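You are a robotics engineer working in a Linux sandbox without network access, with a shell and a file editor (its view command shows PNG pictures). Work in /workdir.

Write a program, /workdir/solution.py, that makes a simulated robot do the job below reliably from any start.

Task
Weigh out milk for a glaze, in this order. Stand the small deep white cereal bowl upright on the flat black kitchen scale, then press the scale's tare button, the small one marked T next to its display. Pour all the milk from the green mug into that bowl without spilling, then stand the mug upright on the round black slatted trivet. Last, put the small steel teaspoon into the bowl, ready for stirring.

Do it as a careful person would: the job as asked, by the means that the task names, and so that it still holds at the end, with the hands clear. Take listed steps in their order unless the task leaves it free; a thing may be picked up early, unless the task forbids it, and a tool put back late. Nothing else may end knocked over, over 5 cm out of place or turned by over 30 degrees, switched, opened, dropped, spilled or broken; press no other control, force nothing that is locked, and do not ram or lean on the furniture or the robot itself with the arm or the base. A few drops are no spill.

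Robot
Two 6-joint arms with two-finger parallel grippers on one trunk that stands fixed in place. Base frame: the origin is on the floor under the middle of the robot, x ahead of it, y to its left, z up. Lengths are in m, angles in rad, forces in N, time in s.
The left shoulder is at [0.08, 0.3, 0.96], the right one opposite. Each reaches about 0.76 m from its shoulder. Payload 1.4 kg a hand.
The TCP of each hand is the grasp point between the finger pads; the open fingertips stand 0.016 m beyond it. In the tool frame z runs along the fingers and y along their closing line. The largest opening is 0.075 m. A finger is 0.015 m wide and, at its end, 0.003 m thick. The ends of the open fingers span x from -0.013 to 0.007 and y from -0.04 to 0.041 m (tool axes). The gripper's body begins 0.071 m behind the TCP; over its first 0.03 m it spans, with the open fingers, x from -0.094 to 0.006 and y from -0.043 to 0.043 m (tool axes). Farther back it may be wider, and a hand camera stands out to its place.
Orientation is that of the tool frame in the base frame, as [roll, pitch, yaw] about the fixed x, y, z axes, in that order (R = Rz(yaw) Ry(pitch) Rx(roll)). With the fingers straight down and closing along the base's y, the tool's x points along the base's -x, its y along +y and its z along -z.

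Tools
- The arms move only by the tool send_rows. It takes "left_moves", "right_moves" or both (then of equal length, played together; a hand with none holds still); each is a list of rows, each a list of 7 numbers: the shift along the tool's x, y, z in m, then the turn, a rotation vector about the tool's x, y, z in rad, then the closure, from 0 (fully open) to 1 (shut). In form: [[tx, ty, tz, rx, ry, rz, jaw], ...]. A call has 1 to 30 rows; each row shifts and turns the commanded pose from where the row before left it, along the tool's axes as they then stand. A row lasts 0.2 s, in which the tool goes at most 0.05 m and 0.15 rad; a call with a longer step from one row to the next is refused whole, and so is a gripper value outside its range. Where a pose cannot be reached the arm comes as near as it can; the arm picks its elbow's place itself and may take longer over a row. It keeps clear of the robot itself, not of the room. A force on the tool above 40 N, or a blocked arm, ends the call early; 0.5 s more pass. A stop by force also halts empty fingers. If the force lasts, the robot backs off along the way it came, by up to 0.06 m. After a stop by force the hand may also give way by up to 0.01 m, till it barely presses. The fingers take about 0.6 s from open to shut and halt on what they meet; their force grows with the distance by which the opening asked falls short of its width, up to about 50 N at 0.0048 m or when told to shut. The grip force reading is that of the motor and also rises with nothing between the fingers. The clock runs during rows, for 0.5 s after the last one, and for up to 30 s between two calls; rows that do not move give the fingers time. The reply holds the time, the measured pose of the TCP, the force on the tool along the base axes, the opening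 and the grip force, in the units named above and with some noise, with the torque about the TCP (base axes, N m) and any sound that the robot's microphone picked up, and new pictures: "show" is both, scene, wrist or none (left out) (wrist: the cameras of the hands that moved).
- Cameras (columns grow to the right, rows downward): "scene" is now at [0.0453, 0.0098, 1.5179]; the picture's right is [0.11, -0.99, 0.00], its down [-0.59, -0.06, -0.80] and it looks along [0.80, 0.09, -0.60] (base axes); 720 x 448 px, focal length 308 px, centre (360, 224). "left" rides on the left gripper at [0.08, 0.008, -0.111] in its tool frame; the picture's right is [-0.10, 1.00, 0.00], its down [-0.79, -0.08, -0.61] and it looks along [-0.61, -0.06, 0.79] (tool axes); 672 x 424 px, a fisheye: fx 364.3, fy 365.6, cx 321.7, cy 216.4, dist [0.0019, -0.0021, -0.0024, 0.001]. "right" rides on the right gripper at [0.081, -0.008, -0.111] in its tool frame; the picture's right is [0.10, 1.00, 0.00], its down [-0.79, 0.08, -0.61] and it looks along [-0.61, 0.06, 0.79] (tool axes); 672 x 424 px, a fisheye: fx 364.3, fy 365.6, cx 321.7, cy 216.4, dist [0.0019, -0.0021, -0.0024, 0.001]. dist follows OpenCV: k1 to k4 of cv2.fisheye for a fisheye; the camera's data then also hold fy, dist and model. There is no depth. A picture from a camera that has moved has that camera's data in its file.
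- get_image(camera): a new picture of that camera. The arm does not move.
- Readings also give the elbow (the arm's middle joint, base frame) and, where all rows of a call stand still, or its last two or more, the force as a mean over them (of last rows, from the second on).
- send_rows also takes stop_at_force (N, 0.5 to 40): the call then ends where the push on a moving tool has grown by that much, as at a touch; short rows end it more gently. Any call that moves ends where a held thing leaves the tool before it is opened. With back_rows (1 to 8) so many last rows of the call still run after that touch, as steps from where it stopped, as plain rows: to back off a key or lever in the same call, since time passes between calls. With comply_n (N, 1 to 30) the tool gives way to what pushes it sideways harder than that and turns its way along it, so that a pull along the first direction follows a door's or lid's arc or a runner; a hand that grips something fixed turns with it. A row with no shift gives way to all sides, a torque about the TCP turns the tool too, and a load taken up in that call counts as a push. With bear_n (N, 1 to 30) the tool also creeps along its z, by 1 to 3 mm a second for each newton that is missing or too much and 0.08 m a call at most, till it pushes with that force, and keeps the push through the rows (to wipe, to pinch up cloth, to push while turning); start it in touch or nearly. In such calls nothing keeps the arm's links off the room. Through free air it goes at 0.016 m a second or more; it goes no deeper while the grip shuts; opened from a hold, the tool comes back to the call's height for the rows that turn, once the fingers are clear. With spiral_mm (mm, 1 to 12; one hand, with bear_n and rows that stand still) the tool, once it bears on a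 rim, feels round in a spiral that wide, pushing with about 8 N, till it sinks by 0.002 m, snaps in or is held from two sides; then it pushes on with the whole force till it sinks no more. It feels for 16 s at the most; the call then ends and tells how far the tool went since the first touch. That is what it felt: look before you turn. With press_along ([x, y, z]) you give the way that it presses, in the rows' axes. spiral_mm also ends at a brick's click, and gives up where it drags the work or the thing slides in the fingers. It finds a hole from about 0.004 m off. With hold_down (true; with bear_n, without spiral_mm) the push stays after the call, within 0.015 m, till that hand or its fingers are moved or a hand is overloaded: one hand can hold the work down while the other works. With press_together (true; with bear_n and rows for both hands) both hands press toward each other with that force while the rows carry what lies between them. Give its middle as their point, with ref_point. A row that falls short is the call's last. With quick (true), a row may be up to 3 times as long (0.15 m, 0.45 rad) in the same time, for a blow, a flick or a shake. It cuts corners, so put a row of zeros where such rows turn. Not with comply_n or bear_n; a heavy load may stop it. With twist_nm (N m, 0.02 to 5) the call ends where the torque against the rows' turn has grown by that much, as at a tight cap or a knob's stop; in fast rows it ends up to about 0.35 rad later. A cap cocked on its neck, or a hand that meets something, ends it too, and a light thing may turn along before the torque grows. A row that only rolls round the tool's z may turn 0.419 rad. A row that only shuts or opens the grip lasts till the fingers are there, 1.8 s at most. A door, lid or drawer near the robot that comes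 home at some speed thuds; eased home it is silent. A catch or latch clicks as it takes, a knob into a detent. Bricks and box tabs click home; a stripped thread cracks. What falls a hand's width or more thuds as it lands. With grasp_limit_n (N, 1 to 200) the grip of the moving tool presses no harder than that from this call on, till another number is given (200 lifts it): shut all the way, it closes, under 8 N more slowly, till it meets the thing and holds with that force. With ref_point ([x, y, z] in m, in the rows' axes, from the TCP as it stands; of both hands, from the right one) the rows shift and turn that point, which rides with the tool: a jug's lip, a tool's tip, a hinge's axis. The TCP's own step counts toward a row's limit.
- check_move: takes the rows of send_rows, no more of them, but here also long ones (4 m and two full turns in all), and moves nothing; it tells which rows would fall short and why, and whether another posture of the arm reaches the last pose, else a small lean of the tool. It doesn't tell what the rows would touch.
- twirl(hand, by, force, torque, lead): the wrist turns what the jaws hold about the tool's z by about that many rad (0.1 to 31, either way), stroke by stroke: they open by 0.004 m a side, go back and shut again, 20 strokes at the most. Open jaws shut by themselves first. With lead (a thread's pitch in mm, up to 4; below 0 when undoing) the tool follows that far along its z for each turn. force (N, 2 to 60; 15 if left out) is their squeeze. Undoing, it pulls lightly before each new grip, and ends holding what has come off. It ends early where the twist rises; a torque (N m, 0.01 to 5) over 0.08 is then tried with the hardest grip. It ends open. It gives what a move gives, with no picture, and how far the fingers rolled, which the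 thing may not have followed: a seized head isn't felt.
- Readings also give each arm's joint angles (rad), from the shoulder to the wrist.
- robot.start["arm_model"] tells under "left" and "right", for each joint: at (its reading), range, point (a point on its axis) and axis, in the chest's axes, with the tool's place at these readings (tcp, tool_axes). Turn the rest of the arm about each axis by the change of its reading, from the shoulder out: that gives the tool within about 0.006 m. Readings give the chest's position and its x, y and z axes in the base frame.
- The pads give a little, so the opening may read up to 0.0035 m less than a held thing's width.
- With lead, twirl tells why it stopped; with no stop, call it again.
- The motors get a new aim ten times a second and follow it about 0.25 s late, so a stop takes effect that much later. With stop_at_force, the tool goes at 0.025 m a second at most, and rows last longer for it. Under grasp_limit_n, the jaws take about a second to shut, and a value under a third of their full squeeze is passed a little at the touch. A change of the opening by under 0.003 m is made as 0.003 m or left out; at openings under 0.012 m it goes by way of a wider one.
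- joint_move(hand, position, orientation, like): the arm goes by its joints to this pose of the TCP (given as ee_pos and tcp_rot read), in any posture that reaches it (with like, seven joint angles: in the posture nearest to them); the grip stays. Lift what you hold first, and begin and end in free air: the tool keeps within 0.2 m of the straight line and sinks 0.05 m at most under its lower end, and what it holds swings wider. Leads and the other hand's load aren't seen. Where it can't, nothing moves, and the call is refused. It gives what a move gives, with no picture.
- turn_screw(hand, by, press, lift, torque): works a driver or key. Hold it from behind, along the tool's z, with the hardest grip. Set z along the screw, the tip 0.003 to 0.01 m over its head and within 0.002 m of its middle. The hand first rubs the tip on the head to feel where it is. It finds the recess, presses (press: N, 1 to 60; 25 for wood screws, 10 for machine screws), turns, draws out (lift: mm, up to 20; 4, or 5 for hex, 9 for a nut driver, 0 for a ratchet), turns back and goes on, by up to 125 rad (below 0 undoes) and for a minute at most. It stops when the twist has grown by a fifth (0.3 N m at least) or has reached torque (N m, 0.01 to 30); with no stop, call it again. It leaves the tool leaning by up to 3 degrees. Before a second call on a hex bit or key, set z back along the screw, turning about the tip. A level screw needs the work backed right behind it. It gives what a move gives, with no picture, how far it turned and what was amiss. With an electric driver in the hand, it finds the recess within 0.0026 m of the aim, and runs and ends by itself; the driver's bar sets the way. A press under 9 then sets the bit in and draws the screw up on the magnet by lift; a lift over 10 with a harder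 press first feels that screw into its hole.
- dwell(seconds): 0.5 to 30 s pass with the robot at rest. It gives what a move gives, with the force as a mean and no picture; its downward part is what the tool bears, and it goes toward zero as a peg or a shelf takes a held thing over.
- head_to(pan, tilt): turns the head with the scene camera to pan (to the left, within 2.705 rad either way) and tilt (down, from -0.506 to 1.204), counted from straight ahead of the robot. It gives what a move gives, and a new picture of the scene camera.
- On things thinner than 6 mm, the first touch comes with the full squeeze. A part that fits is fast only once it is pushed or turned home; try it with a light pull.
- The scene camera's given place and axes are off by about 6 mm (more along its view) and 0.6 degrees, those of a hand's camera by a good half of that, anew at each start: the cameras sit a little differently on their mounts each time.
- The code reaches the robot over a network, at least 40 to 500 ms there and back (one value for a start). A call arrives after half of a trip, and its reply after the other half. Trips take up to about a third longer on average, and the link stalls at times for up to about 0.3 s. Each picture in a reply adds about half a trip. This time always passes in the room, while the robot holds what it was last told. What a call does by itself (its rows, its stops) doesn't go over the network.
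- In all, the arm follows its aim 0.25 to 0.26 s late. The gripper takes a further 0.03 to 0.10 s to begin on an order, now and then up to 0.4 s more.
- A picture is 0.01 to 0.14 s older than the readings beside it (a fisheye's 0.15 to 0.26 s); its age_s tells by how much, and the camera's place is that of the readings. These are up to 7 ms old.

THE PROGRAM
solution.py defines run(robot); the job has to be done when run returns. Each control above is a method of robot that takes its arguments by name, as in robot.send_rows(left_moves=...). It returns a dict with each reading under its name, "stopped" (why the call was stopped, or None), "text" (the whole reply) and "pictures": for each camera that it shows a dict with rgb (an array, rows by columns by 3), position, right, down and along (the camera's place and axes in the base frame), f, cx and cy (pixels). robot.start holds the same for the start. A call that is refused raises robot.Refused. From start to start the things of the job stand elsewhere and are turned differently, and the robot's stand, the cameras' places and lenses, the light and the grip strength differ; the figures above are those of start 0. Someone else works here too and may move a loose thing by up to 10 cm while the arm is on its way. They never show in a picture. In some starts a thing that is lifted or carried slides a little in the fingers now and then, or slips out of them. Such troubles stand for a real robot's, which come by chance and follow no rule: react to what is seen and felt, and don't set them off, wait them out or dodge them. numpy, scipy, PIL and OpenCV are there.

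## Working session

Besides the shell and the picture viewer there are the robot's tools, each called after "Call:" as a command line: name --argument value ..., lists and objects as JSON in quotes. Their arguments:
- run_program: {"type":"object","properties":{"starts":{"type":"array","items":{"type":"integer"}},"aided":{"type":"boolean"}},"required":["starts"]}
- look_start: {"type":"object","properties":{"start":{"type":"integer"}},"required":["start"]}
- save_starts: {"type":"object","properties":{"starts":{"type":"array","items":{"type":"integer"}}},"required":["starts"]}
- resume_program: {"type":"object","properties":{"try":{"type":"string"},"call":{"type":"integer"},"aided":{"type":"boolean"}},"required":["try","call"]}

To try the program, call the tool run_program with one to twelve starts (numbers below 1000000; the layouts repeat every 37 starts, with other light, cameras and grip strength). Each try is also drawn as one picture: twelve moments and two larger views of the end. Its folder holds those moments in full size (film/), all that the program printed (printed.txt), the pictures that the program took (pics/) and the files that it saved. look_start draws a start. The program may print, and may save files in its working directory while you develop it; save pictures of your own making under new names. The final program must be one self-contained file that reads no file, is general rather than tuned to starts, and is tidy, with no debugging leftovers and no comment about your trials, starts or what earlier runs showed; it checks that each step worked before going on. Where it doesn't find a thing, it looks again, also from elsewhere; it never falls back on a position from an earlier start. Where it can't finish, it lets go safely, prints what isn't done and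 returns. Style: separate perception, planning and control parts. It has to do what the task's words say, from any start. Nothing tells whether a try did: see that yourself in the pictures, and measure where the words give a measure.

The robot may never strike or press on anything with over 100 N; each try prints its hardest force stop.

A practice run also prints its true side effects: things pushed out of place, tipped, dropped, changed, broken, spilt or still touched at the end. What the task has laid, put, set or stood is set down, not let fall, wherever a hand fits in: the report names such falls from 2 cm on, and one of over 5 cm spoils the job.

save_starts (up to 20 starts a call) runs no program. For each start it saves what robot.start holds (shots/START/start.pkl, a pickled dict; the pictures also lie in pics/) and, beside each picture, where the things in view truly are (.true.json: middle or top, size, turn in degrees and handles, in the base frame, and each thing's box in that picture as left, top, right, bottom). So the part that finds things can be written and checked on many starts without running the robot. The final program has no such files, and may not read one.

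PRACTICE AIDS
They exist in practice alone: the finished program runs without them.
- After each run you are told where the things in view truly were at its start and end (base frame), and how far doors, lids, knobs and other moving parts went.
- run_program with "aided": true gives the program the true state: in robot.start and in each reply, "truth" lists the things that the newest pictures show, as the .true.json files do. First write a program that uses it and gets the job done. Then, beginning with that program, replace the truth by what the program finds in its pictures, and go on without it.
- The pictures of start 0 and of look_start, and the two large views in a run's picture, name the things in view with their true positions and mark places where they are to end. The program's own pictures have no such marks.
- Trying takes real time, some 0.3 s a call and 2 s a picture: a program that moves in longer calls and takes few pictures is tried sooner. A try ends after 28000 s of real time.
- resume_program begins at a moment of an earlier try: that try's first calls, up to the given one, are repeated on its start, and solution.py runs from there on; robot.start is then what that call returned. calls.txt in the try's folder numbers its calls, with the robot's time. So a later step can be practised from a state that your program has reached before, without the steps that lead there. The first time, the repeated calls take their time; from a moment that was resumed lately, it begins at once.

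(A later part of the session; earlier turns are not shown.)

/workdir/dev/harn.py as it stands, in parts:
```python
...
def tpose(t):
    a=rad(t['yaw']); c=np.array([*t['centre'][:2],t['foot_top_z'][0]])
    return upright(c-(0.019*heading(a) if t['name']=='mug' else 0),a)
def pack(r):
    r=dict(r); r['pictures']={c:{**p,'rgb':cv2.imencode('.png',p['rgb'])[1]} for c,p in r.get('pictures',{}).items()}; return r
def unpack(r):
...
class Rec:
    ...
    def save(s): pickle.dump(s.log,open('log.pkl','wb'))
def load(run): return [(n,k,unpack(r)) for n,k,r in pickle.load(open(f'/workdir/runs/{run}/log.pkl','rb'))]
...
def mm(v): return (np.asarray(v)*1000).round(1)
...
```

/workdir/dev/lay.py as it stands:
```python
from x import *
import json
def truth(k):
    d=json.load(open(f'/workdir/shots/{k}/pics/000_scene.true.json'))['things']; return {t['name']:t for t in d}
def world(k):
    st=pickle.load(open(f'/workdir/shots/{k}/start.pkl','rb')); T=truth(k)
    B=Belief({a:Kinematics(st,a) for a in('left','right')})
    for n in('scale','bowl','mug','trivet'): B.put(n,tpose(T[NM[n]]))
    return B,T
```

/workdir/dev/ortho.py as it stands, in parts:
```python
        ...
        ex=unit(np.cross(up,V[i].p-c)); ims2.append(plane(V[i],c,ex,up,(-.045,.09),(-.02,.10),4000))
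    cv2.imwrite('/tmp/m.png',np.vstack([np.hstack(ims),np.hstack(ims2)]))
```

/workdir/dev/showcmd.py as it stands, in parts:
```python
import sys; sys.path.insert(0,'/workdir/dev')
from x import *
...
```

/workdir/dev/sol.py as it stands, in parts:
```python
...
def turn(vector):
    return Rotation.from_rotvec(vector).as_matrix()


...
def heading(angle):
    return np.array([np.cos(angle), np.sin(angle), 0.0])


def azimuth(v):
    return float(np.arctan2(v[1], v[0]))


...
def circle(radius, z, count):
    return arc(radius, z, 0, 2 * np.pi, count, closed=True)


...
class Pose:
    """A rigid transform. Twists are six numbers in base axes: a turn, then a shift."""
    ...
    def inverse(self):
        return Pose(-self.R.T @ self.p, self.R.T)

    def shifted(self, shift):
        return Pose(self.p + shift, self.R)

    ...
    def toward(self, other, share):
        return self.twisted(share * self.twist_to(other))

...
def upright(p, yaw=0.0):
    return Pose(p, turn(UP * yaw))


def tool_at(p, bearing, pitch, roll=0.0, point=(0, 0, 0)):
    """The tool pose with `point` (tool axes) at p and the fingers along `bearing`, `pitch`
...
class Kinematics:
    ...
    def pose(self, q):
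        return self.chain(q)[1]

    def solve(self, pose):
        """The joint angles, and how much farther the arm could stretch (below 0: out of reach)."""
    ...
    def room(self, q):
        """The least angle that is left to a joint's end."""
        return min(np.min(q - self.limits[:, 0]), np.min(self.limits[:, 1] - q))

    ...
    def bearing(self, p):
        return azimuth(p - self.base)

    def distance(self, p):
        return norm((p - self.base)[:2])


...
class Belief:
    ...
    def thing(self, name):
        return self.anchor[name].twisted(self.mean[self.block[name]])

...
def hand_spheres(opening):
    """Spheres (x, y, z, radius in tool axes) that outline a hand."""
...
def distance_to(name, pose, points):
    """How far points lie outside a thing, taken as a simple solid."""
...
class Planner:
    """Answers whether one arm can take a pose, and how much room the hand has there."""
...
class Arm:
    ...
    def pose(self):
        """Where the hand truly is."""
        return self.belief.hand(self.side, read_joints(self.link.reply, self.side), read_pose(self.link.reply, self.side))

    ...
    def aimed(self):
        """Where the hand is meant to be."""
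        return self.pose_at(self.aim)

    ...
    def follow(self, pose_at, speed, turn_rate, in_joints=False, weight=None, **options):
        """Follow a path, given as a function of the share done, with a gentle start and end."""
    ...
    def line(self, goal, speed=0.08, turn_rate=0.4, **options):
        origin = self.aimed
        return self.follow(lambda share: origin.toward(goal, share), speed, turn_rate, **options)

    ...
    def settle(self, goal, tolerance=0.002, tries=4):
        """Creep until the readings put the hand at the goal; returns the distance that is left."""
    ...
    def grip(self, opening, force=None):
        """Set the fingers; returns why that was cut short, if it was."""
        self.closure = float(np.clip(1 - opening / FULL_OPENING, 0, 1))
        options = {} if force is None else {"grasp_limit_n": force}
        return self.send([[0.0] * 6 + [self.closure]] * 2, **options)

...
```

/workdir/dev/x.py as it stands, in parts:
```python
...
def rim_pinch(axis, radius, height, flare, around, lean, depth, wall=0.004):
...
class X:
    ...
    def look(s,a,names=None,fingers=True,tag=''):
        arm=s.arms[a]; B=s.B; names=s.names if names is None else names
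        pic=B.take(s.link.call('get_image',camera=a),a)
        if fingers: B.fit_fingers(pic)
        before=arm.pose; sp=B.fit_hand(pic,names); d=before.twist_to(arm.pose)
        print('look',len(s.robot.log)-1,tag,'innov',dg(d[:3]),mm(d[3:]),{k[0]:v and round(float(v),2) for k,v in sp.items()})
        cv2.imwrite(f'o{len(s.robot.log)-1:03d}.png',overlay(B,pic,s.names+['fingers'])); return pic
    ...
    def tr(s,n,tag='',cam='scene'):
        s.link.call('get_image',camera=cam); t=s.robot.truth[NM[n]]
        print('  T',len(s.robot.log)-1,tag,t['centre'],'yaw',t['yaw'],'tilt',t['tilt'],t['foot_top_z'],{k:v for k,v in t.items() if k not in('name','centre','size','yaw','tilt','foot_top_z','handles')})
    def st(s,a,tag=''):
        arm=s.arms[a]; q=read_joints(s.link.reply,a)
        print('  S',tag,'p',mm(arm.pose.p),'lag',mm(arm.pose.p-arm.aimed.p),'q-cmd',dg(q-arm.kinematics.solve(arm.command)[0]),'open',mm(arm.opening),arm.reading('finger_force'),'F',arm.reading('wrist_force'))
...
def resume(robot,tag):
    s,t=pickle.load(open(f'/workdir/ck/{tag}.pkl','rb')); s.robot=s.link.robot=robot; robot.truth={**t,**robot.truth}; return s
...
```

Call:
resume_program --try "009_start7" --call 43 --aided true

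```text
start 7: the program ran to its end; ended at 118 s after 52 calls; force stops 0; side effects: mug is still touched; picture: runs/010_start7/film.png
truly, at the start (base frame, m): cereal bowl middle [0.685, 0.355, 0.914], turned 6.0 degrees; kitchen scale middle [0.68, 0.135, 0.889], turned -90.0 degrees; kitchen scale tare button middle [0.594, 0.08, 0.899], slid to -0.0 (shut 0.0, open 0.002); mug middle [0.641, -0.026, 0.927], turned -158.0 degrees; trivet middle [0.714, -0.228, 0.889], turned -180.0 degrees; teaspoon middle [0.523, 0.307, 0.887], turned -115.0 degrees
truly, at the end (base frame, m): cereal bowl middle [0.694, 0.136, 0.932], turned -16.0 degrees; kitchen scale middle [0.68, 0.135, 0.889], turned -90.0 degrees; kitchen scale tare button middle [0.594, 0.08, 0.899], slid to -0.0 (shut 0.0, open 0.002); mug middle [0.737, 0.015, 0.946], turned -155.0 degrees; trivet middle [0.714, -0.228, 0.889], turned -180.0 degrees; teaspoon middle [0.523, 0.307, 0.887], turned -115.0 degrees; cutlery drawer middle [0.731, 0.099, 0.725], slid to 0.0 (shut 0.0, open 0.4); skimmer middle [1.05, 0.18, 0.889], turned 0.0 degrees; steel mixing bowl middle [1.1, -0.01, 0.93], turned -90.0 degrees; tongs middle [0.946, 0.369, 0.895], turned 2.0 degrees
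truly, parts that move: kitchen scale tare button slides from 0 (shut) to 2 (open) mm: -0 at the start, -0 to -0 on the way, -0 at the end; cutlery drawer slides from 0 (shut) to 400 (open) mm: 0 at the start, 0 to 0 on the way, 0 at the end
 open 13.7 52.2 F [4.3, 2.2, -4.1]
  T 14 lifted [0.641, -0.025, 0.953] yaw -159.0 tilt 1 [0.905, 1.002] {}
look 15  innov [-0.2  0.1  0.1] [-1.2 -1.8 -1.7] {'s': 0.5, 'b': 0.38}
CHECKPOINT h7 15
   plan 0 6.0 -7.4 [25.4 73.8 13.8 30.2 91.7  0.5] 11.8
   plan 10 30.0 -11.0 [28.5 71.2 13.8 31.4 99.2 -6.7] 11.8
   plan 20 58.0 -17.3 [ 31.6  68.7  13.8  32.1 106.6 -14.3] 11.8
   plan 30 56.0 -13.2 [ 34.2  69.7  13.8  28.7 113.2 -22.6] 11.8
   plan 40 48.0 -6.5 [ 36.2  71.7  13.8  23.4 118.9 -32. ] 11.8
   plan 50 40.0 0.0 [ 38.   73.5  15.   16.1 123.8 -42.2] 13.0
   plan 60 34.0 5.5 [ 39.5  68.6  30.4   0.3 127.7 -53.5] 28.4
   plan 70 26.0 10.6 [ 40.6  68.7  37.1 -12.4 130.1 -65.8] 35.1
   plan 80 18.0 13.8 [ 41.4  70.7  40.3 -24.3 131.3 -78.6] 38.3
   plan 90 14.0 14.3 [ 41.9  73.7  40.8 -34.4 131.  -91.5] 26.5
   plan 100 20.0 12.9 [  42.2   76.5   39.4  -41.9  129.4 -104. ] 14.0
   plan 110 26.0 10.9 [  42.2   79.4   37.4  -48.1  126.6 -115.8] 2.2
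  tilt 25 err [-20.3 -13.5 -10.9] w 3.49 open 13.7  T 18  [0.711, 0.017, 0.984] yaw -157.0 tilt 25 [0.921, 1.047] {}
  tilt 33 err [-11.7  -9.9  -4.8] w 3.75 open 13.7  T 20  [0.721, 0.022, 0.991] yaw -157.0 tilt 33 [0.929, 1.053] {}
  tilt 41 err [-5.4 -5.6  3.5] w 4.02 open 13.7  T 22  [0.726, 0.029, 0.998] yaw -157.0 tilt 40 [0.935, 1.061] {}
  tilt 49 err [-1.3 -2.6  1.2] w 3.92 open 13.7  T 25  [0.73, 0.034, 0.999] yaw -157.0 tilt 48 [0.936, 1.062] {}
  tilt 57 err [ 1.6 -0.6 -8.5] w 3.74 open 13.7  T 27  [0.731, 0.039, 0.992] yaw -157.0 tilt 57 [0.93, 1.053] {}
  tilt 65 err [ 1.1 -1.5 -7. ] w 3.97 open 13.7  T 30  [0.73, 0.04, 0.996] yaw -156.0 tilt 65 [0.937, 1.055] {}
  tilt 73 err [ 0.4 -1.   1.6] w 3.73 open 13.7  T 32  [0.728, 0.043, 1.008] yaw -155.0 tilt 72 [0.951, 1.064] {}
  tilt 81 err [ 0.3 -2.5  3.2] w 3.56 open 13.7  T 35  [0.725, 0.046, 1.011] yaw -155.0 tilt 80 [0.959, 1.063] {}
  tilt 89 err [ 0.2 -0.8 -1.9] w 3.41 open 13.7  T 37  [0.723, 0.051, 1.007] yaw -154.0 tilt 89 [0.961, 1.053] {}
  tilt 97 err [-0.9 -1.2 13.2] w 2.84 open 13.5  T 40  [0.718, 0.057, 1.034] yaw -153.0 tilt 96 [0.982, 1.086] {}
  tilt 105 err [ 0.3 -0.7  4.3] w 3.16 open 13.5  T 42  [0.715, 0.063, 1.035] yaw -152.0 tilt 104 [0.978, 1.092] {}
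  tilt 110 err [-0.8 -0.9  9.5] w 2.69 open 13.5  T 44  [0.711, 0.069, 1.047] yaw -151.0 tilt 109 [0.986, 1.108] {}
  T 47 waited [0.712, 0.069, 1.047] yaw -150.0 tilt 109 [0.986, 1.108] {}
  T 52 back [0.737, 0.015, 0.946] yaw -155.0 tilt 1 [0.897, 0.995] {}
2.089777504458528
```

```bash
cd /workdir/runs/010_start7; head -32 printed.txt
```

```text
look 4  innov [-0.1  0.2  0.3] [1.7 4.4 2.5] {'s': 0.7, 'b': 0.65, 'm': 0.93, 't': 0.92}
  S  p [593.1 -37.8 945.6] lag [-0.2  1.2 -0.3] q-cmd [ 0.2 -0.7  0.5  0.7  0.3  0.3] open 45.0 0.0 F [-5.6, -1.3, -0.9]
look 6  innov [ 0.  -0.   0.1] [-0.   0.8 -0.9] {'s': 0.68, 'b': 0.38, 'm': 0.96, 't': 0.97}
  T 7 pre [0.641, -0.026, 0.927] yaw -158.0 tilt 0 [0.88, 0.975] {}
  S grip p [593.8 -36.9 945.8] lag [0.6 1.3 0.9] q-cmd [ 0.2 -0.7  0.5  0.4  0.4  0.2] open 13.7 52.0 F [-2.5, -1.4, 1.4]
  T 9 grip [0.641, -0.025, 0.927] yaw -159.0 tilt 0 [0.88, 0.975] {}
  S ramp p [595.1 -35.9 948.7] lag [1.8 2.3 3.8] q-cmd [0.3 1.1 1.7 6.1 0.  0.1] open 13.7 51.4 F [0.1, -0.3, -3.2]
  S up p [594.4 -37.  974.8] lag [1.1 1.2 0. ] q-cmd [ 0.1  2.8  1.9  5.1 -0.2 -0. ] open 13.7 52.0 F [-1.0, -0.4, -6.5]
   weight 3.88
  S weighed p [594.5 -37.2 974.9] lag [1.2 0.9 0.2] q-cmd [ 0.   2.7  1.9  5.  -0.2 -0. ] open 13.7 52.3 F [0.3, 0.8, -5.6]
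   weight 3.77
  S weighed p [594.4 -37.  974.9] lag [1.1 1.1 0.3] q-cmd [ 0.   2.6  1.8  4.8 -0.2 -0. ] open 13.7 52.2 F [4.3, 2.2, -4.1]
  T 14 lifted [0.641, -0.025, 0.953] yaw -159.0 tilt 1 [0.905, 1.002] {}
look 15  innov [-0.2  0.1  0.1] [-1.2 -1.8 -1.7] {'s': 0.5, 'b': 0.38}
CHECKPOINT h7 15
   plan 0 6.0 -7.4 [25.4 73.8 13.8 30.2 91.7  0.5] 11.8
   plan 10 30.0 -11.0 [28.5 71.2 13.8 31.4 99.2 -6.7] 11.8
   plan 20 58.0 -17.3 [ 31.6  68.7  13.8  32.1 106.6 -14.3] 11.8
   plan 30 56.0 -13.2 [ 34.2  69.7  13.8  28.7 113.2 -22.6] 11.8
   plan 40 48.0 -6.5 [ 36.2  71.7  13.8  23.4 118.9 -32. ] 11.8
   plan 50 40.0 0.0 [ 38.   73.5  15.   16.1 123.8 -42.2] 13.0
   plan 60 34.0 5.5 [ 39.5  68.6  30.4   0.3 127.7 -53.5] 28.4
   plan 70 26.0 10.6 [ 40.6  68.7  37.1 -12.4 130.1 -65.8] 35.1
   plan 80 18.0 13.8 [ 41.4  70.7  40.3 -24.3 131.3 -78.6] 38.3
   plan 90 14.0 14.3 [ 41.9  73.7  40.8 -34.4 131.  -91.5] 26.5
   plan 100 20.0 12.9 [  42.2   76.5   39.4  -41.9  129.4 -104. ] 14.0
   plan 110 26.0 10.9 [  42.2   79.4   37.4  -48.1  126.6 -115.8] 2.2
  tilt 25 err [-20.3 -13.5 -10.9] w 3.49 open 13.7  T 18  [0.711, 0.017, 0.984] yaw -157.0 tilt 25 [0.921, 1.047] {}
  tilt 33 err [-11.7  -9.9  -4.8] w 3.75 open 13.7  T 20  [0.721, 0.022, 0.991] yaw -157.0 tilt 33 [0.929, 1.053] {}
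  tilt 41 err [-5.4 -5.6  3.5] w 4.02 open 13.7  T 22  [0.726, 0.029, 0.998] yaw -157.0 tilt 40 [0.935, 1.061] {}
  tilt 49 err [-1.3 -2.6  1.2] w 3.92 open 13.7  T 25  [0.73, 0.034, 0.999] yaw -157.0 tilt 48 [0.936, 1.062] {}
  tilt 57 err [ 1.6 -0.6 -8.5] w 3.74 open 13.7  T 27  [0.731, 0.039, 0.992] yaw -157.0 tilt 57 [0.93, 1.053] {}
```

```bash
cd /workdir/runs/010_start7; python - <<'E'
import sys; sys.path.insert(0,'/workdir/dev')
from harn import *
L=load('010_start7')
sc=[(i,r['pictures']['scene']['rgb']) for i,(n,k,r) in enumerate(L) if 'scene' in r['pictures'] and i>15]
ims=[]
for i,im in sc[2:]:
    c=cv2.resize(im[130:250,290:420,::-1],None,fx=2.6,fy=2.6,interpolation=cv2.INTER_CUBIC); cv2.putText(c,str(i),(3,14),0,.5,(0,255,255)); ims.append(c)
top=np.vstack([np.hstack(ims[k:k+4]) for k in(0,4,8)])
w=[cv2.resize(r['pictures']['right']['rgb'][...,::-1],(top.shape[1]//3,284)) for i,(n,k,r) in enumerate(L) if 'right' in r['pictures'] and i>=15]
bot=np.vstack([np.hstack(w[:3]),np.hstack(w[3:6])])
cv2.imwrite('/tmp/m.png',np.vstack([top[:,:bot.shape[1]],bot]))
E
```

```text
(no output)
```

View /tmp/m.png

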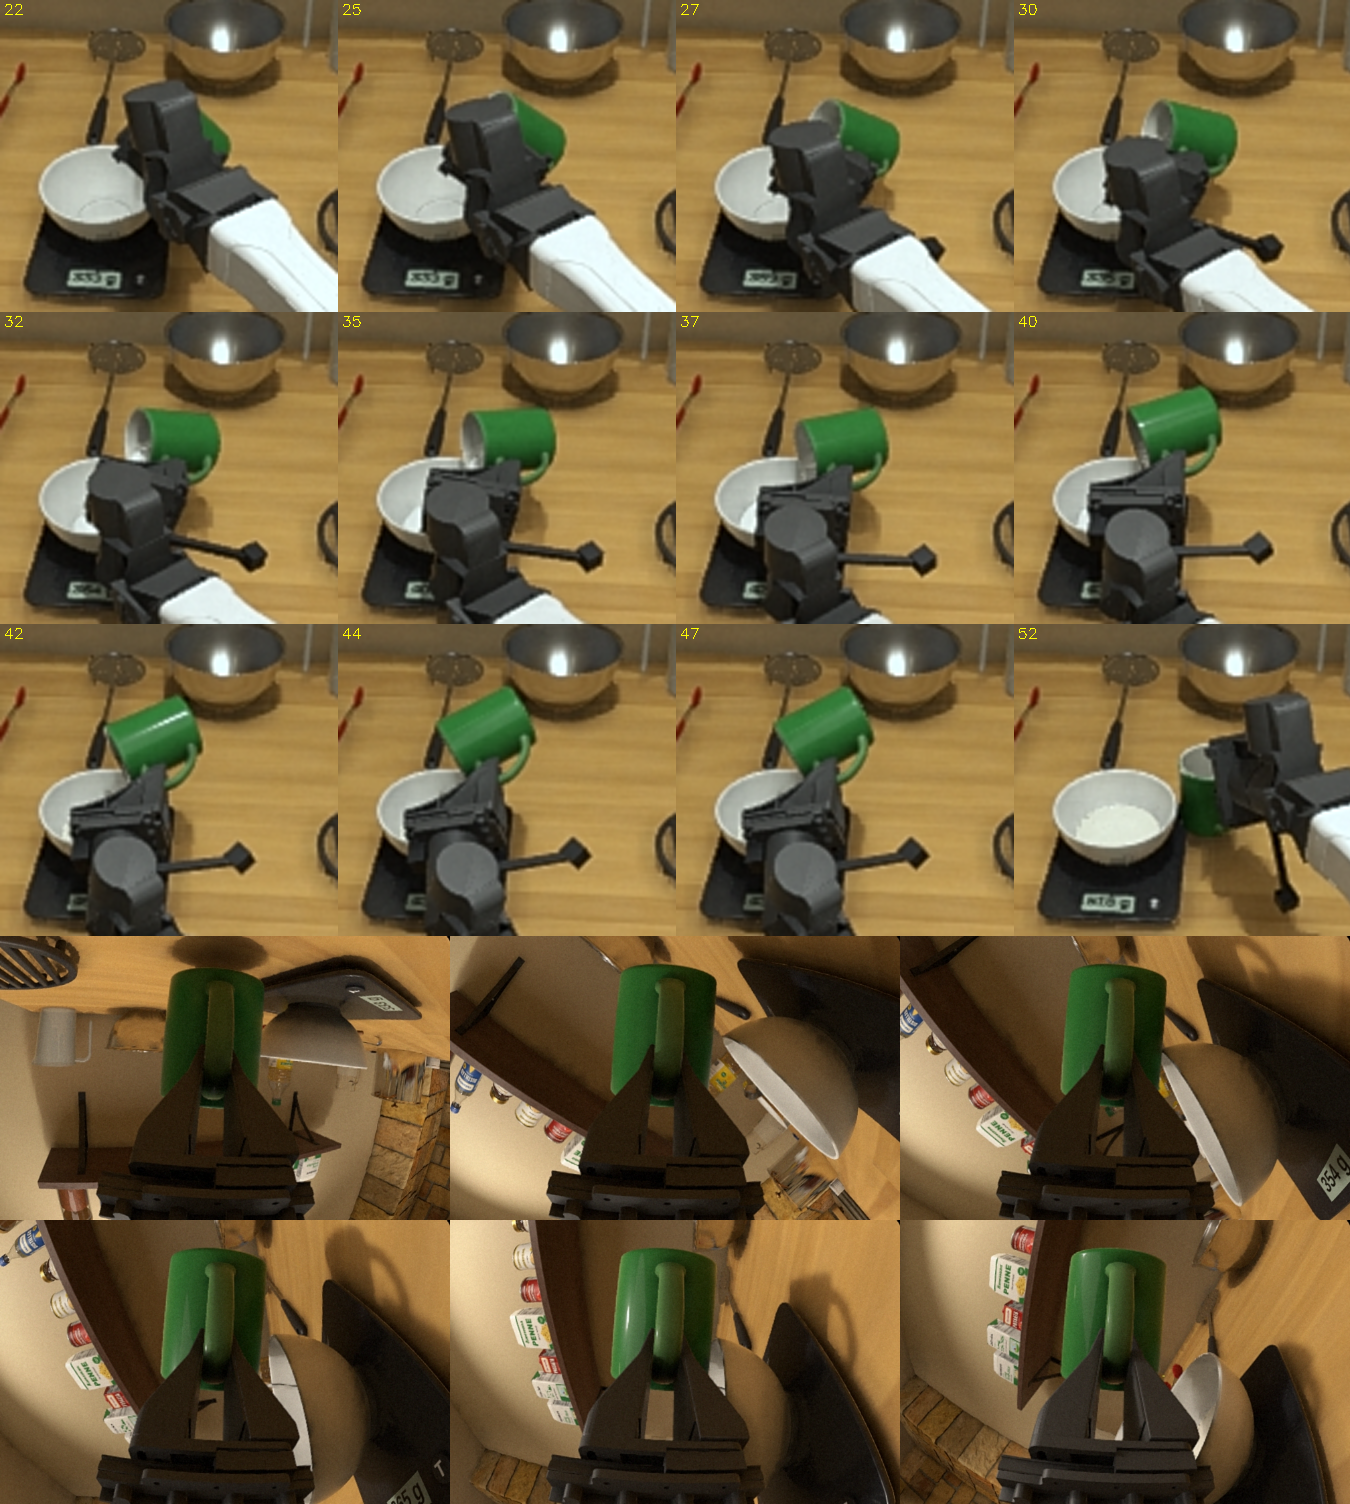

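```bash
cd /workdir; cat > dev/pourtest.py <<'E'
from lay import *
def pour_pose(P,bowl,in_hand,lip,psi,tau,short,margin=0.018,full=True):
    d=heading(psi); R=turn(np.cross(UP,d)*tau)@turn(UP*(psi-lip))
    back=np.interp(tau,rad([0,20,40,70,115]),[0.105,0.07,0.045,0.035,0.015])
    at=bowl.p+BOWL_H*UP-back*d-short*heading(P.kinematics.bearing(bowl.p))
    mug=Pose(at-R@(MUG_R*heading(lip)+MUG_H*UP),R); tool=mug@in_hand.inverse()
    hs=np.arange(0.02,0.12,0.003); rim=bowl@circle(BOWL_R,BOWL_H,60)
    x,y,z=np.moveaxis(mug.inverse()@(rim-hs[:,None,None]*UP),-1,0)
    gap=np.maximum(np.hypot(x,y)-MUG_R,np.maximum(z-MUG_H,-z)).min(1)
    sp=hand_spheres(0.013); g2=(distance_to('bowl',bowl,tool@sp[:,:3]+hs[:,None,None]*UP)-sp[:,3]).min(1)
    bad=np.flatnonzero((gap<margin)|(g2<margin-0.006)); h=hs[min(bad[-1]+1,len(hs)-1)] if len(bad) else hs[0]
    return tool.shifted(h*UP),h
def best(P,bowl,in_hand,top):
    b=P.kinematics.bearing(bowl.p); side=azimuth(in_hand.inverse().R[:,2])+np.pi/2; out=[]
    for short in(0,.01,.02,.03):
        for dl in(-20,-10,0,10,20,30):
            res=[]
            for tau in(45,top):
                c=[]
                for psi in range(40,141,10):
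                    p,h=pour_pose(P,bowl,in_hand,side+rad(dl),b+rad(psi),rad(tau),short); q,sl=P.kinematics.solve(p)
                    c.append((min(sl,P.kinematics.room(q)*0.15,.02)-1e-5*abs(psi-90),psi,round(h,3)))
                res.append(max(c))
            out.append((round(min(r[0] for r in res),3),short,dl,[(round(r[0],3),)+r[1:] for r in res]))
    return [max([o for o in out if o[1]==s]) for s in(0,.01,.02,.03)]
B,T=world(0); P=Planner('right',B); m=upright([0,0,0])
H={'h30':tool_at(np.array([-0.064,0,0.066]),0,rad(30)),'h20':tool_at(np.array([-0.064,0,0.066]),0,rad(20)),'rim57':rim_pinch(m.p,MUG_R,MUG_H,0,-rad(90),rad(57),.022),'rim62':rim_pinch(m.p,MUG_R,MUG_H,0,-rad(90),rad(62),.02)}
for n,g in H.items():
    for r in(.70,.75,.78):
        bowl=upright(P.kinematics.base*[1,1,0]+r*heading(.6)+UP*.898)
        o=best(P,bowl,g.inverse()@m,115); print(n,r,[float(x[0]) for x in o],[(x[2],[tuple(map(float,y)) for y in x[3]]) for x in o[2:3]])
print(sorted(round(w[0].kinematics['right'].distance(w[0].thing('scale')@np.array([0,.012,0])),3) for w in map(world,range(37))))
print(dg(P.kinematics.limits))
E
cd dev; python pourtest.py
```

```text
h30 0.7 [0.02, 0.02, 0.02, 0.02] [(10, [(0.02, 90.0, 0.056), (0.02, 110.0, 0.02)])]
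h30 0.75 [0.02, 0.02, 0.02, 0.02] [(30, [(0.02, 90.0, 0.056), (0.02, 100.0, 0.086)])]
h30 0.78 [-0.007, 0.003, 0.012, 0.02] [(20, [(0.012, 100.0, 0.059), (0.02, 110.0, 0.038)])]
h20 0.7 [0.02, 0.02, 0.02, 0.02] [(10, [(0.02, 90.0, 0.056), (0.02, 110.0, 0.02)])]
h20 0.75 [0.02, 0.02, 0.02, 0.02] [(30, [(0.02, 90.0, 0.056), (0.02, 110.0, 0.053)])]
h20 0.78 [0.016, 0.02, 0.02, 0.02] [(20, [(0.02, 90.0, 0.056), (0.02, 100.0, 0.02)])]
rim57 0.7 [0.004, 0.013, 0.018, 0.02] [(30, [(0.02, 100.0, 0.059), (0.018, 100.0, 0.044)])]
rim57 0.75 [-0.044, -0.035, -0.025, -0.016] [(30, [(-0.025, 100.0, 0.059), (0.013, 130.0, 0.044)])]
rim57 0.78 [-0.073, -0.063, -0.054, -0.044] [(30, [(-0.054, 100.0, 0.059), (-0.017, 130.0, 0.044)])]
rim62 0.7 [0.016, 0.02, 0.02, 0.02] [(20, [(0.02, 90.0, 0.056), (0.02, 110.0, 0.035)])]
rim62 0.75 [-0.032, -0.023, -0.013, -0.004] [(30, [(-0.013, 100.0, 0.059), (0.013, 120.0, 0.044)])]
rim62 0.78 [-0.061, -0.052, -0.042, -0.032] [(30, [(-0.042, 100.0, 0.059), (-0.016, 120.0, 0.044)])]
[0.657, 0.684, 0.706, 0.709, 0.711, 0.713, 0.72, 0.722, 0.723, 0.725, 0.743, 0.743, 0.745, 0.751, 0.754, 0.755, 0.757, 0.759, 0.761, 0.761, 0.762, 0.763, 0.764, 0.765, 0.766, 0.767, 0.778, 0.779, 0.782, 0.786, 0.788, 0.789, 0.791, 0.794, 0.796, 0.802, 0.805]
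[[-148.  173.]
 [ -88.  118.]
 [   2.  175.]
 [ -88.   88.]
 [   2.  178.]
 [-118.  118.]]
```

```bash
cd /workdir; cat > solution.py <<'E'
import sys
sys.path.insert(0,'/workdir/dev')
from x import *
def run(robot):
    robot=Rec(robot)
    try:
        s=resume(robot,'s14'); B=s.B; arm=s.arms['right']; a='right'; K=arm.kinematics
        for trial,(d,F,sw,dr) in enumerate(((0.021,12,25,-0.03),(0.018,12,-25,0.03),(0.016,12,25,-0.03),(0.014,12,-25,0.03),(0.018,25,25,-0.03))):
            b=K.bearing(B.thing('mug').p)+(rad(-12) if sw>0 else rad(12))
            def chord(back=0.0):
                return tool_at(B.thing('mug').p+UP*0.078-(d+back)*heading(b),b,rad(22),point=(-0.004,0,0.017))
            arm.line(chord(0.03)); arm.settle(chord(0.03),0.003,2); s.look(a)
            arm.line(chord(0.006),speed=0.03); arm.settle(chord(0.006),0.002,2); s.look(a)
            arm.line(chord(),speed=0.015); arm.settle(chord(),0.001,2); s.tr('mug','pre'); print('   tip before axis',mm((B.thing('mug').p-arm.pose@np.array([-0.004,0,0.017]))@heading(b)))
            arm.grip(0.063,F); s.st(a,f'grip {d}'); s.tr('mug','grip')
            m=B.thing('mug'); inh=arm.pose.inverse()@m; arm.weight_at=arm.aimed.inverse()@(m.p+0.04*UP)
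            arm.line(arm.aimed,weight=3.3); p=arm.aimed
            goal=Pose(m.p+dr*heading(K.bearing(m.p)),turn(UP*rad(sw))@m.R)
            arm.follow(lambda u:m.toward(goal,u)@m.inverse()@p,0.03,0.25); s.st(a,'moved'); s.tr('mug','moved')
            arm.line(arm.aimed,weight=0); arm.grip(0.075); s.tr('mug','released')
            B.put('mug',upright((arm.pose@inh).p*[1,1,0]+TABLE_Z*UP),[1e-4,1e-4,.2,.006,.006,2e-4])
            arm.line(arm.aimed.shifted(-0.03*heading(b+rad(sw))+0.005*UP),speed=0.03); s.tr('mug','end'); s.look(a)
    finally: robot.save()
E
```

```text
(no output)
```

Call:
resume_program --try "007_start14" --call 11 --aided true

```text
start 14: the program ran to its end; ended at 171 s after 104 calls; force stops 0; side effects: mug is still touched; picture: runs/011_start14/film.png
truly, at the start (base frame, m): cereal bowl middle [0.627, 0.37, 0.914], turned -12.0 degrees; kitchen scale middle [0.674, 0.14, 0.889], turned -95.0 degrees; kitchen scale tare button middle [0.584, 0.092, 0.899], slid to -0.0 (shut 0.0, open 0.002); mug middle [0.732, -0.111, 0.927], turned 12.0 degrees; trivet middle [0.551, -0.23, 0.889], turned 0.0 degrees; teaspoon middle [0.491, 0.18, 0.887], turned 90.0 degrees
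truly, at the end (base frame, m): cereal bowl middle [0.627, 0.37, 0.914], turned -12.0 degrees; kitchen scale middle [0.674, 0.14, 0.889], turned -95.0 degrees; kitchen scale tare button middle [0.584, 0.092, 0.899], slid to -0.0 (shut 0.0, open 0.002); mug middle [0.721, -0.131, 0.939], turned 28.0 degrees; trivet middle [0.551, -0.23, 0.889], turned 0.0 degrees; teaspoon middle [0.491, 0.18, 0.887], turned 90.0 degrees; cutlery drawer middle [0.731, 0.099, 0.725], slid to 0.0 (shut 0.0, open 0.4); steel mixing bowl middle [1.1, -0.01, 0.93], turned -90.0 degrees
truly, parts that move: kitchen scale tare button slides from 0 (shut) to 2 (open) mm: -0 at the start, -0 to -0 on the way, -0 at the end; cutlery drawer slides from 0 (shut) to 400 (open) mm: 0 at the start, 0 to 0 on the way, 0 at the end

  T 52 grip [0.739, -0.111, 0.928] yaw 3.0 tilt 0 [0.88, 0.975] {}
    #54> stopped in row 3 (right hand): the held thing left the tool; the commanded pose is now the measured one
  S moved p [ 681.2 -105.5  995.9] lag [-0. -0. -0.] q-cmd [ 0.  -0.1  0.1 -0.  -0.1 -0. ] open 62.8 0.1 F [0.2, 0.4, -0.4]
  T 55 moved [0.739, -0.111, 0.927] yaw 5.0 tilt 0 [0.88, 0.975] {}
  T 58 released [0.739, -0.111, 0.927] yaw 5.0 tilt 0 [0.88, 0.975] {}
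  T 60 end [0.739, -0.111, 0.927] yaw 5.0 tilt 0 [0.88, 0.975] {}
look 61  innov [-0.1  0.   0.2] [ 1.3  1.8 -0.3] {'s': 0.75, 'b': None, 'm': 1.0, 't': None}
look 63  innov [0.  0.  0.1] [-0.2 -0.9  1.4] {'s': 0.84, 'b': 0.82, 'm': 1.0, 't': None}
look 66  innov [-0.  -0.   0.2] [ 0.4 -1.9  0.3] {'s': 0.91, 'b': 0.64, 'm': 0.87, 't': None}
  T 70 pre [0.741, -0.111, 0.927] yaw 0.0 tilt 0 [0.88, 0.975] {}
   tip before axis 14.2
  S grip 0.014 p [ 683.5 -119.8  959.9] lag [ 0.1 -0.7 -0.7] q-cmd [-0.2 -0.9  0.7  0.8 -0.8 -0.2] open 73.7 9.4 F [-5.7, -1.5, 0.7]
  T 72 grip [0.741, -0.111, 0.928] yaw 1.0 tilt 0 [0.88, 0.975] {}
    #73> stopped in row 8 (right hand): the held thing left the tool; the commanded pose is now the measured one
  S moved p [ 727.6 -100.4 1027.3] lag [ 9.1  1.5 48.1] q-cmd [-0.3 -0.9  0.5 -0.2 -0.6 -0.1] open 62.2 0.1 F [-9.8, -4.7, -0.8]
  T 75 moved [0.741, -0.113, 0.927] yaw 4.0 tilt 0 [0.88, 0.975] {}
  T 78 released [0.741, -0.113, 0.927] yaw 4.0 tilt 0 [0.88, 0.975] {}
  T 80 end [0.739, -0.112, 0.927] yaw 5.0 tilt 0 [0.88, 0.975] {}
look 81  innov [ 0. -0. -0.] [ 0.2 -0.3 -0.1] {'s': 0.67, 'b': None, 'm': 0.35, 't': None}
look 85  innov [0. 0. 0.] [0. 0. 0.] {'s': 0.17, 'b': None, 'm': 0.4, 't': None}
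look 89  innov [0. 0. 0.] [0. 0. 0.] {'s': None, 'b': None, 'm': 0.32, 't': None}
  T 93 pre [0.743, -0.124, 0.932] yaw 10.0 tilt 13 [0.875, 0.99] {}
   tip before axis 18.0
  S grip 0.018 p [ 722.7 -101.2  965.5] lag [-1.   2.9  5. ] q-cmd [ 0.2 -3.3 -0.5 -4.4  1.3 -1.7] open 62.0 0.0 F [-8.0, -2.4, 4.5]
  T 95 grip [0.742, -0.119, 0.931] yaw 10.0 tilt 7 [0.877, 0.984] {}
  S moved p [ 703.4 -114.   984.3] lag [ 4.3 12.9 24.1] q-cmd [ 0.7  1.1 -0.2 -0.  -0.5  0.7] open 62.1 0.4 F [7.9, 2.4, -1.2]
  T 98 moved [0.731, -0.117, 0.929] yaw 27.0 tilt 3 [0.879, 0.979] {}
  T 101 released [0.729, -0.119, 0.93] yaw 30.0 tilt 4 [0.879, 0.98] {}
  T 103 end [0.721, -0.131, 0.939] yaw 29.0 tilt 17 [0.873, 1.005] {}
look 104  innov [0. 0. 0.] [-0.1  0.3  1.1] {'s': 0.85, 'b': 0.94, 'm': 0.21, 't': None}
```

```bash
cd /workdir/runs/011_start14; grep -v "^look" printed.txt | cut -c1-150
```

```text
  T 10 pre [0.732, -0.111, 0.927] yaw 12.0 tilt 0 [0.88, 0.975] {}
   tip before axis 21.1
  S grip 0.021 p [ 667.6 -110.2  956.8] lag [-0.5  0.1 -3.7] q-cmd [ 0.2  0.8 -0.4  0.2  0.2  0.2] open 67.1 9.0 F [0.4, 0.3, -0.5]
  T 12 grip [0.734, -0.111, 0.928] yaw 8.0 tilt 0 [0.88, 0.975] {}
    #13> stopped in row 8 (right hand): the held thing left the tool; the commanded pose is now the measured one
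  S moved p [ 659.2 -128.5 1020.1] lag [10.1  2.3 39.2] q-cmd [ 0.1  0.7 -0.  -1.1  0.4  0.6] open 62.0 0.1 F [4.1, 0.8, 0.0]
  T 15 moved [0.734, -0.112, 0.927] yaw 9.0 tilt 0 [0.88, 0.975] {}
  T 18 released [0.734, -0.112, 0.927] yaw 9.0 tilt 0 [0.88, 0.975] {}
  T 20 end [0.734, -0.112, 0.927] yaw 9.0 tilt 0 [0.88, 0.975] {}
  T 31 pre [0.734, -0.112, 0.927] yaw 9.0 tilt 0 [0.88, 0.975] {}
   tip before axis 18.1
  S grip 0.018 p [ 673.5 -122.6  957.8] lag [-0.4  0.3 -2.7] q-cmd [-0.2  0.5 -0.7 -0.6 -0.5  0.1] open 70.2 9.8 F [5.0, 1.3, 0.5]
  T 33 grip [0.736, -0.111, 0.928] yaw 6.0 tilt 0 [0.88, 0.975] {}
    #35> stopped in row 1 (right hand): the held thing left the tool; the commanded pose is now the measured one
  S moved p [ 677.7 -121.7  974.3] lag [ 0.  0. -0.] q-cmd [-0.  -0.1  0.1 -0.   0.  -0. ] open 61.4 0.3 F [-1.1, 0.2, -2.7]
  T 36 moved [0.742, -0.108, 0.929] yaw 4.0 tilt 7 [0.873, 0.985] {}
  T 39 released [0.737, -0.111, 0.927] yaw 0.0 tilt 0 [0.88, 0.975] {}
  T 41 end [0.737, -0.111, 0.927] yaw 0.0 tilt 0 [0.88, 0.975] {}
  T 50 pre [0.738, -0.111, 0.928] yaw 1.0 tilt 0 [0.88, 0.975] {}
   tip before axis 15.3
  S grip 0.016 p [ 675.6 -107.2  960.6] lag [ 0.8 -1.1  0.1] q-cmd [-0.1 -0.7 -0.6  0.5  0.6  0. ] open 73.5 8.2 F [0.0, 0.6, 1.6]
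  T 52 grip [0.739, -0.111, 0.928] yaw 3.0 tilt 0 [0.88, 0.975] {}
    #54> stopped in row 3 (right hand): the held thing left the tool; the commanded pose is now the measured one
  S moved p [ 681.2 -105.5  995.9] lag [-0. -0. -0.] q-cmd [ 0.  -0.1  0.1 -0.  -0.1 -0. ] open 62.8 0.1 F [0.2, 0.4, -0.4]
  T 55 moved [0.739, -0.111, 0.927] yaw 5.0 tilt 0 [0.88, 0.975] {}
  T 58 released [0.739, -0.111, 0.927] yaw 5.0 tilt 0 [0.88, 0.975] {}
  T 60 end [0.739, -0.111, 0.927] yaw 5.0 tilt 0 [0.88, 0.975] {}
  T 70 pre [0.741, -0.111, 0.927] yaw 0.0 tilt 0 [0.88, 0.975] {}
   tip before axis 14.2
  S grip 0.014 p [ 683.5 -119.8  959.9] lag [ 0.1 -0.7 -0.7] q-cmd [-0.2 -0.9  0.7  0.8 -0.8 -0.2] open 73.7 9.4 F [-5.7, -1.5, 0.7]
  T 72 grip [0.741, -0.111, 0.928] yaw 1.0 tilt 0 [0.88, 0.975] {}
    #73> stopped in row 8 (right hand): the held thing left the tool; the commanded pose is now the measured one
  S moved p [ 727.6 -100.4 1027.3] lag [ 9.1  1.5 48.1] q-cmd [-0.3 -0.9  0.5 -0.2 -0.6 -0.1] open 62.2 0.1 F [-9.8, -4.7, -0.8]
  T 75 moved [0.741, -0.113, 0.927] yaw 4.0 tilt 0 [0.88, 0.975] {}
  T 78 released [0.741, -0.113, 0.927] yaw 4.0 tilt 0 [0.88, 0.975] {}
  T 80 end [0.739, -0.112, 0.927] yaw 5.0 tilt 0 [0.88, 0.975] {}
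  T 93 pre [0.743, -0.124, 0.932] yaw 10.0 tilt 13 [0.875, 0.99] {}
   tip before axis 18.0
  S grip 0.018 p [ 722.7 -101.2  965.5] lag [-1.   2.9  5. ] q-cmd [ 0.2 -3.3 -0.5 -4.4  1.3 -1.7] open 62.0 0.0 F [-8.0, -2.4, 4.5]
  T 95 grip [0.742, -0.119, 0.931] yaw 10.0 tilt 7 [0.877, 0.984] {}
  S moved p [ 703.4 -114.   984.3] lag [ 4.3 12.9 24.1] q-cmd [ 0.7  1.1 -0.2 -0.  -0.5  0.7] open 62.1 0.4 F [7.9, 2.4, -1.2]
  T 98 moved [0.731, -0.117, 0.929] yaw 27.0 tilt 3 [0.879, 0.979] {}
  T 101 released [0.729, -0.119, 0.93] yaw 30.0 tilt 4 [0.879, 0.98] {}
  T 103 end [0.721, -0.131, 0.939] yaw 29.0 tilt 17 [0.873, 1.005] {}
```

```bash
cd /workdir; cat > solution.py <<'E'
import sys
sys.path.insert(0,'/workdir/dev')
from x import *
def run(robot):
    robot=Rec(robot)
    try:
        s=resume(robot,'s14'); B=s.B; arm=s.arms['right']; a='right'; K=arm.kinematics
        off=B.thing('mug').p-tpose(robot.truth['mug']).p
        for trial,(d,F,sw,dr) in enumerate(((0.015,40,20,-0.03),(0.018,40,-15,0.03),(0.013,40,20,-0.03),(0.016,25,-15,0.03),(0.015,40,20,-0.03))):
            b=K.bearing(B.thing('mug').p)+(rad(-12) if sw>0 else rad(12))
            def chord(back=0.0):
                return tool_at(B.thing('mug').p+UP*0.078-(d+back)*heading(b),b,rad(22),point=(-0.004,0,0.017))
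            arm.line(chord(0.04)); arm.settle(chord(0.04),0.003,2); s.look(a)
            arm.line(chord(0.008),speed=0.03); arm.settle(chord(0.008),0.002,2); s.look(a)
            arm.line(chord(),speed=0.015); arm.settle(chord(),0.001,2); s.tr('mug','pre'); print('   tip before axis',mm((B.thing('mug').p-arm.pose@np.array([-0.004,0,0.017]))@heading(b)))
            arm.grip(0.060,F); s.st(a,f'grip {d}'); s.tr('mug','grip')
            m=B.thing('mug'); inh=arm.pose.inverse()@m; arm.weight_at=arm.aimed.inverse()@(m.p+0.04*UP)
            p=arm.aimed; r=arm.line(arm.aimed,weight=2.5)
            goal=Pose(m.p+dr*heading(K.bearing(m.p)),turn(UP*rad(sw))@m.R)
            if not r and arm.opening>.063: arm.follow(lambda u:m.toward(goal,u)@m.inverse()@p,0.03,0.25); s.st(a,'moved'); s.tr('mug','moved')
            arm.grip(0.075) if r else None
            arm.line(arm.aimed,weight=0); arm.grip(0.075); s.tr('mug','released')
            arm.line(arm.aimed.shifted(-0.04*heading(azimuth(arm.aimed.R[:,2]))+0.005*UP),speed=0.03); s.tr('mug','end')
            B.put('mug',upright(tpose(robot.truth['mug']).p*[1,1,0]+off+TABLE_Z*UP),[1e-4,1e-4,.2,.006,.006,2e-4]);  s.look(a)
    finally: robot.save()
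E
```

```text
(no output)
```

Call:
resume_program --try "007_start14" --call 11 --aided true

```text
start 14: the program ran to its end; ended at 154 s after 93 calls; force stops 0; side effects: none; picture: runs/012_start14/film.png
truly, at the start (base frame, m): cereal bowl middle [0.627, 0.37, 0.914], turned -12.0 degrees; kitchen scale middle [0.674, 0.14, 0.889], turned -95.0 degrees; kitchen scale tare button middle [0.584, 0.092, 0.899], slid to -0.0 (shut 0.0, open 0.002); mug middle [0.732, -0.111, 0.927], turned 12.0 degrees; trivet middle [0.551, -0.23, 0.889], turned 0.0 degrees; teaspoon middle [0.491, 0.18, 0.887], turned 90.0 degrees
truly, at the end (base frame, m): cereal bowl middle [0.627, 0.37, 0.914], turned -12.0 degrees; kitchen scale middle [0.674, 0.14, 0.889], turned -95.0 degrees; kitchen scale tare button middle [0.584, 0.092, 0.899], slid to -0.0 (shut 0.0, open 0.002); mug middle [0.653, -0.108, 0.927], turned 82.0 degrees; trivet middle [0.551, -0.23, 0.889], turned 0.0 degrees; teaspoon middle [0.491, 0.18, 0.887], turned 90.0 degrees; cutlery drawer middle [0.731, 0.099, 0.725], slid to 0.0 (shut 0.0, open 0.4)
truly, parts that move: kitchen scale tare button slides from 0 (shut) to 2 (open) mm: -0 at the start, -0 to -0 on the way, -0 at the end; cutlery drawer slides from 0 (shut) to 400 (open) mm: 0 at the start, 0 to 0 on the way, 0 at the end
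 -0.  -0.2] [-1.2  1.8  0.2] {'s': 0.75, 'b': None, 'm': 0.94, 't': None}
  T 49 pre [0.715, -0.106, 0.928] yaw 36.0 tilt 2 [0.878, 0.978] {}
   tip before axis 11.6
  S grip 0.013 p [ 661.5 -112.6  961.5] lag [1.3 0.3 1. ] q-cmd [ 0.1 -1.  -0.2 -0.4  0.7 -0.5] open 74.4 34.7 F [-0.7, 0.5, 2.6]
  T 51 grip [0.715, -0.106, 0.928] yaw 36.0 tilt 2 [0.878, 0.978] {}
  S moved p [ 637.2 -129.1  962.1] lag [3.  2.6 1.7] q-cmd [0.3 2.2 0.1 2.4 0.8 0.4] open 74.3 33.9 F [6.7, 2.4, -3.1]
  T 54 moved [0.685, -0.106, 0.928] yaw 56.0 tilt 0 [0.88, 0.975] {}
  T 57 released [0.684, -0.106, 0.927] yaw 56.0 tilt 0 [0.88, 0.975] {}
  T 59 end [0.684, -0.106, 0.927] yaw 56.0 tilt 0 [0.88, 0.975] {}
look 60  innov [-0.   0.1  0.1] [ 0.1  0.9 -0.1] {'s': 0.82, 'b': 0.94, 'm': 0.89, 't': 1.0}
look 62  innov [0. 0. 0.] [ 0.2 -0.2  0.6] {'s': 0.79, 'b': 0.77, 'm': 0.88, 't': 1.0}
look 64  innov [-0.  -0.1  0.3] [ 0.5 -2.5  0.4] {'s': 0.83, 'b': 0.66, 'm': 0.86, 't': None}
  T 66 pre [0.685, -0.106, 0.928] yaw 55.0 tilt 0 [0.88, 0.976] {}
   tip before axis 15.5
  S grip 0.016 p [ 639.3 -129.6  961.1] lag [0.3 1.  0.5] q-cmd [-0.  -0.9  0.7 -0.7 -0.2 -0.2] open 72.7 20.9 F [-5.2, -1.6, 0.9]
  T 68 grip [0.688, -0.104, 0.928] yaw 55.0 tilt 4 [0.877, 0.98] {}
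    #69> stopped in row 5 (right hand): the held thing left the tool; the commanded pose is now the measured one
  T 73 released [0.689, -0.104, 0.928] yaw 58.0 tilt 3 [0.877, 0.979] {}
  T 75 end [0.686, -0.106, 0.927] yaw 58.0 tilt 0 [0.88, 0.975] {}
look 76  innov [0.1 0.1 0.1] [-0.8  0.2 -0.5] {'s': 0.85, 'b': 0.89, 'm': 1.0, 't': None}
look 78  innov [ 0.  -0.1 -0.1] [ 0.7 -0.2  1.5] {'s': 0.78, 'b': None, 'm': 0.82, 't': None}
look 80  innov [ 0.  -0.  -0.2] [-0.8  1.2 -0.3] {'s': 0.78, 'b': None, 'm': 0.8, 't': None}
  T 82 pre [0.687, -0.106, 0.928] yaw 62.0 tilt 0 [0.88, 0.975] {}
   tip before axis 14.4
  S grip 0.015 p [ 637.7 -119.8  960.7] lag [ 0.8 -0.3  0.1] q-cmd [ 0.2 -0.7  0.2 -0.1  0.7  0.4] open 74.3 32.8 F [-6.2, -2.1, -0.8]
  T 84 grip [0.687, -0.106, 0.928] yaw 62.0 tilt 0 [0.88, 0.975] {}
  S moved p [ 613.1 -135.5  962.1] lag [2.  3.4 1.6] q-cmd [0.5 2.1 0.3 2.6 0.6 0.3] open 74.3 32.6 F [5.1, 3.3, -3.9]
  T 87 moved [0.654, -0.108, 0.928] yaw 82.0 tilt 0 [0.88, 0.975] {}
  T 90 released [0.654, -0.108, 0.927] yaw 82.0 tilt 0 [0.88, 0.975] {}
  T 92 end [0.653, -0.108, 0.927] yaw 82.0 tilt 0 [0.88, 0.975] {}
look 93  innov [-0.   0.1  0. ] [ 0.5  0.9 -0.2] {'s': 0.68, 'b': 0.9, 'm': 0.82, 't': 0.88}
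```

```bash
cd /workdir/runs/012_start14; grep -v "^look" printed.txt | cut -c1-150 | head -24
```

```text
  T 10 pre [0.732, -0.111, 0.927] yaw 14.0 tilt 0 [0.88, 0.975] {}
   tip before axis 14.7
  S grip 0.015 p [ 674.9 -109.5  960.4] lag [ 0.5 -0.2 -0.1] q-cmd [ 0.2  0.4 -0.4 -0.3  0.8 -0.4] open 74.1 33.5 F [1.3, 0.6, -0.4]
  T 12 grip [0.732, -0.111, 0.927] yaw 14.0 tilt 0 [0.88, 0.975] {}
  S moved p [ 650.2 -125.6  961.8] lag [1.7 3.2 1.4] q-cmd [0.3 2.1 0.4 2.4 0.4 0.3] open 74.1 33.5 F [11.0, 2.9, -1.9]
  T 15 moved [0.7, -0.11, 0.928] yaw 34.0 tilt 0 [0.88, 0.976] {}
  T 18 released [0.7, -0.11, 0.927] yaw 35.0 tilt 0 [0.88, 0.975] {}
  T 20 end [0.7, -0.11, 0.927] yaw 35.0 tilt 0 [0.88, 0.975] {}
  T 32 pre [0.7, -0.109, 0.927] yaw 33.0 tilt 0 [0.88, 0.975] {}
   tip before axis 18.3
    #33> stopped in row 2 (right hand): the held thing left the tool; the commanded pose is now the measured one
  S grip 0.018 p [ 647.5 -131.9  960. ] lag [0. 0. 0.] q-cmd [-0.1 -0.   0.1 -0.   0.   0. ] open 59.2 0.7 F [0.6, 0.1, 1.1]
  T 34 grip [0.712, -0.106, 0.927] yaw 31.0 tilt 0 [0.88, 0.975] {}
  T 38 released [0.712, -0.106, 0.927] yaw 33.0 tilt 0 [0.88, 0.975] {}
  T 40 end [0.712, -0.106, 0.927] yaw 33.0 tilt 0 [0.88, 0.975] {}
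  T 49 pre [0.715, -0.106, 0.928] yaw 36.0 tilt 2 [0.878, 0.978] {}
   tip before axis 11.6
  S grip 0.013 p [ 661.5 -112.6  961.5] lag [1.3 0.3 1. ] q-cmd [ 0.1 -1.  -0.2 -0.4  0.7 -0.5] open 74.4 34.7 F [-0.7, 0.5, 2.6]
  T 51 grip [0.715, -0.106, 0.928] yaw 36.0 tilt 2 [0.878, 0.978] {}
  S moved p [ 637.2 -129.1  962.1] lag [3.  2.6 1.7] q-cmd [0.3 2.2 0.1 2.4 0.8 0.4] open 74.3 33.9 F [6.7, 2.4, -3.1]
  T 54 moved [0.685, -0.106, 0.928] yaw 56.0 tilt 0 [0.88, 0.975] {}
  T 57 released [0.684, -0.106, 0.927] yaw 56.0 tilt 0 [0.88, 0.975] {}
  T 59 end [0.684, -0.106, 0.927] yaw 56.0 tilt 0 [0.88, 0.975] {}
  T 66 pre [0.685, -0.106, 0.928] yaw 55.0 tilt 0 [0.88, 0.976] {}
```

```bash
cd /workdir; python - <<'E'
import sys; sys.path.insert(0,'/workdir/dev')
from harn import *
for run,rng in (('007_start14',range(30,36)),('012_start14',range(15,21))):
    L=load(run)
    for i in rng:
        n,k,r=L[i]; print(i,n,r['t'],r['right_opening'],r['right_finger_force'],mm(r['right_ee_pos']),[m[-1] for m in k.get('right_moves',[])][:2])
E
```

```text
Traceback (most recent call last):
  File "<stdin>", line 6, in <module>
KeyError: 't'
```

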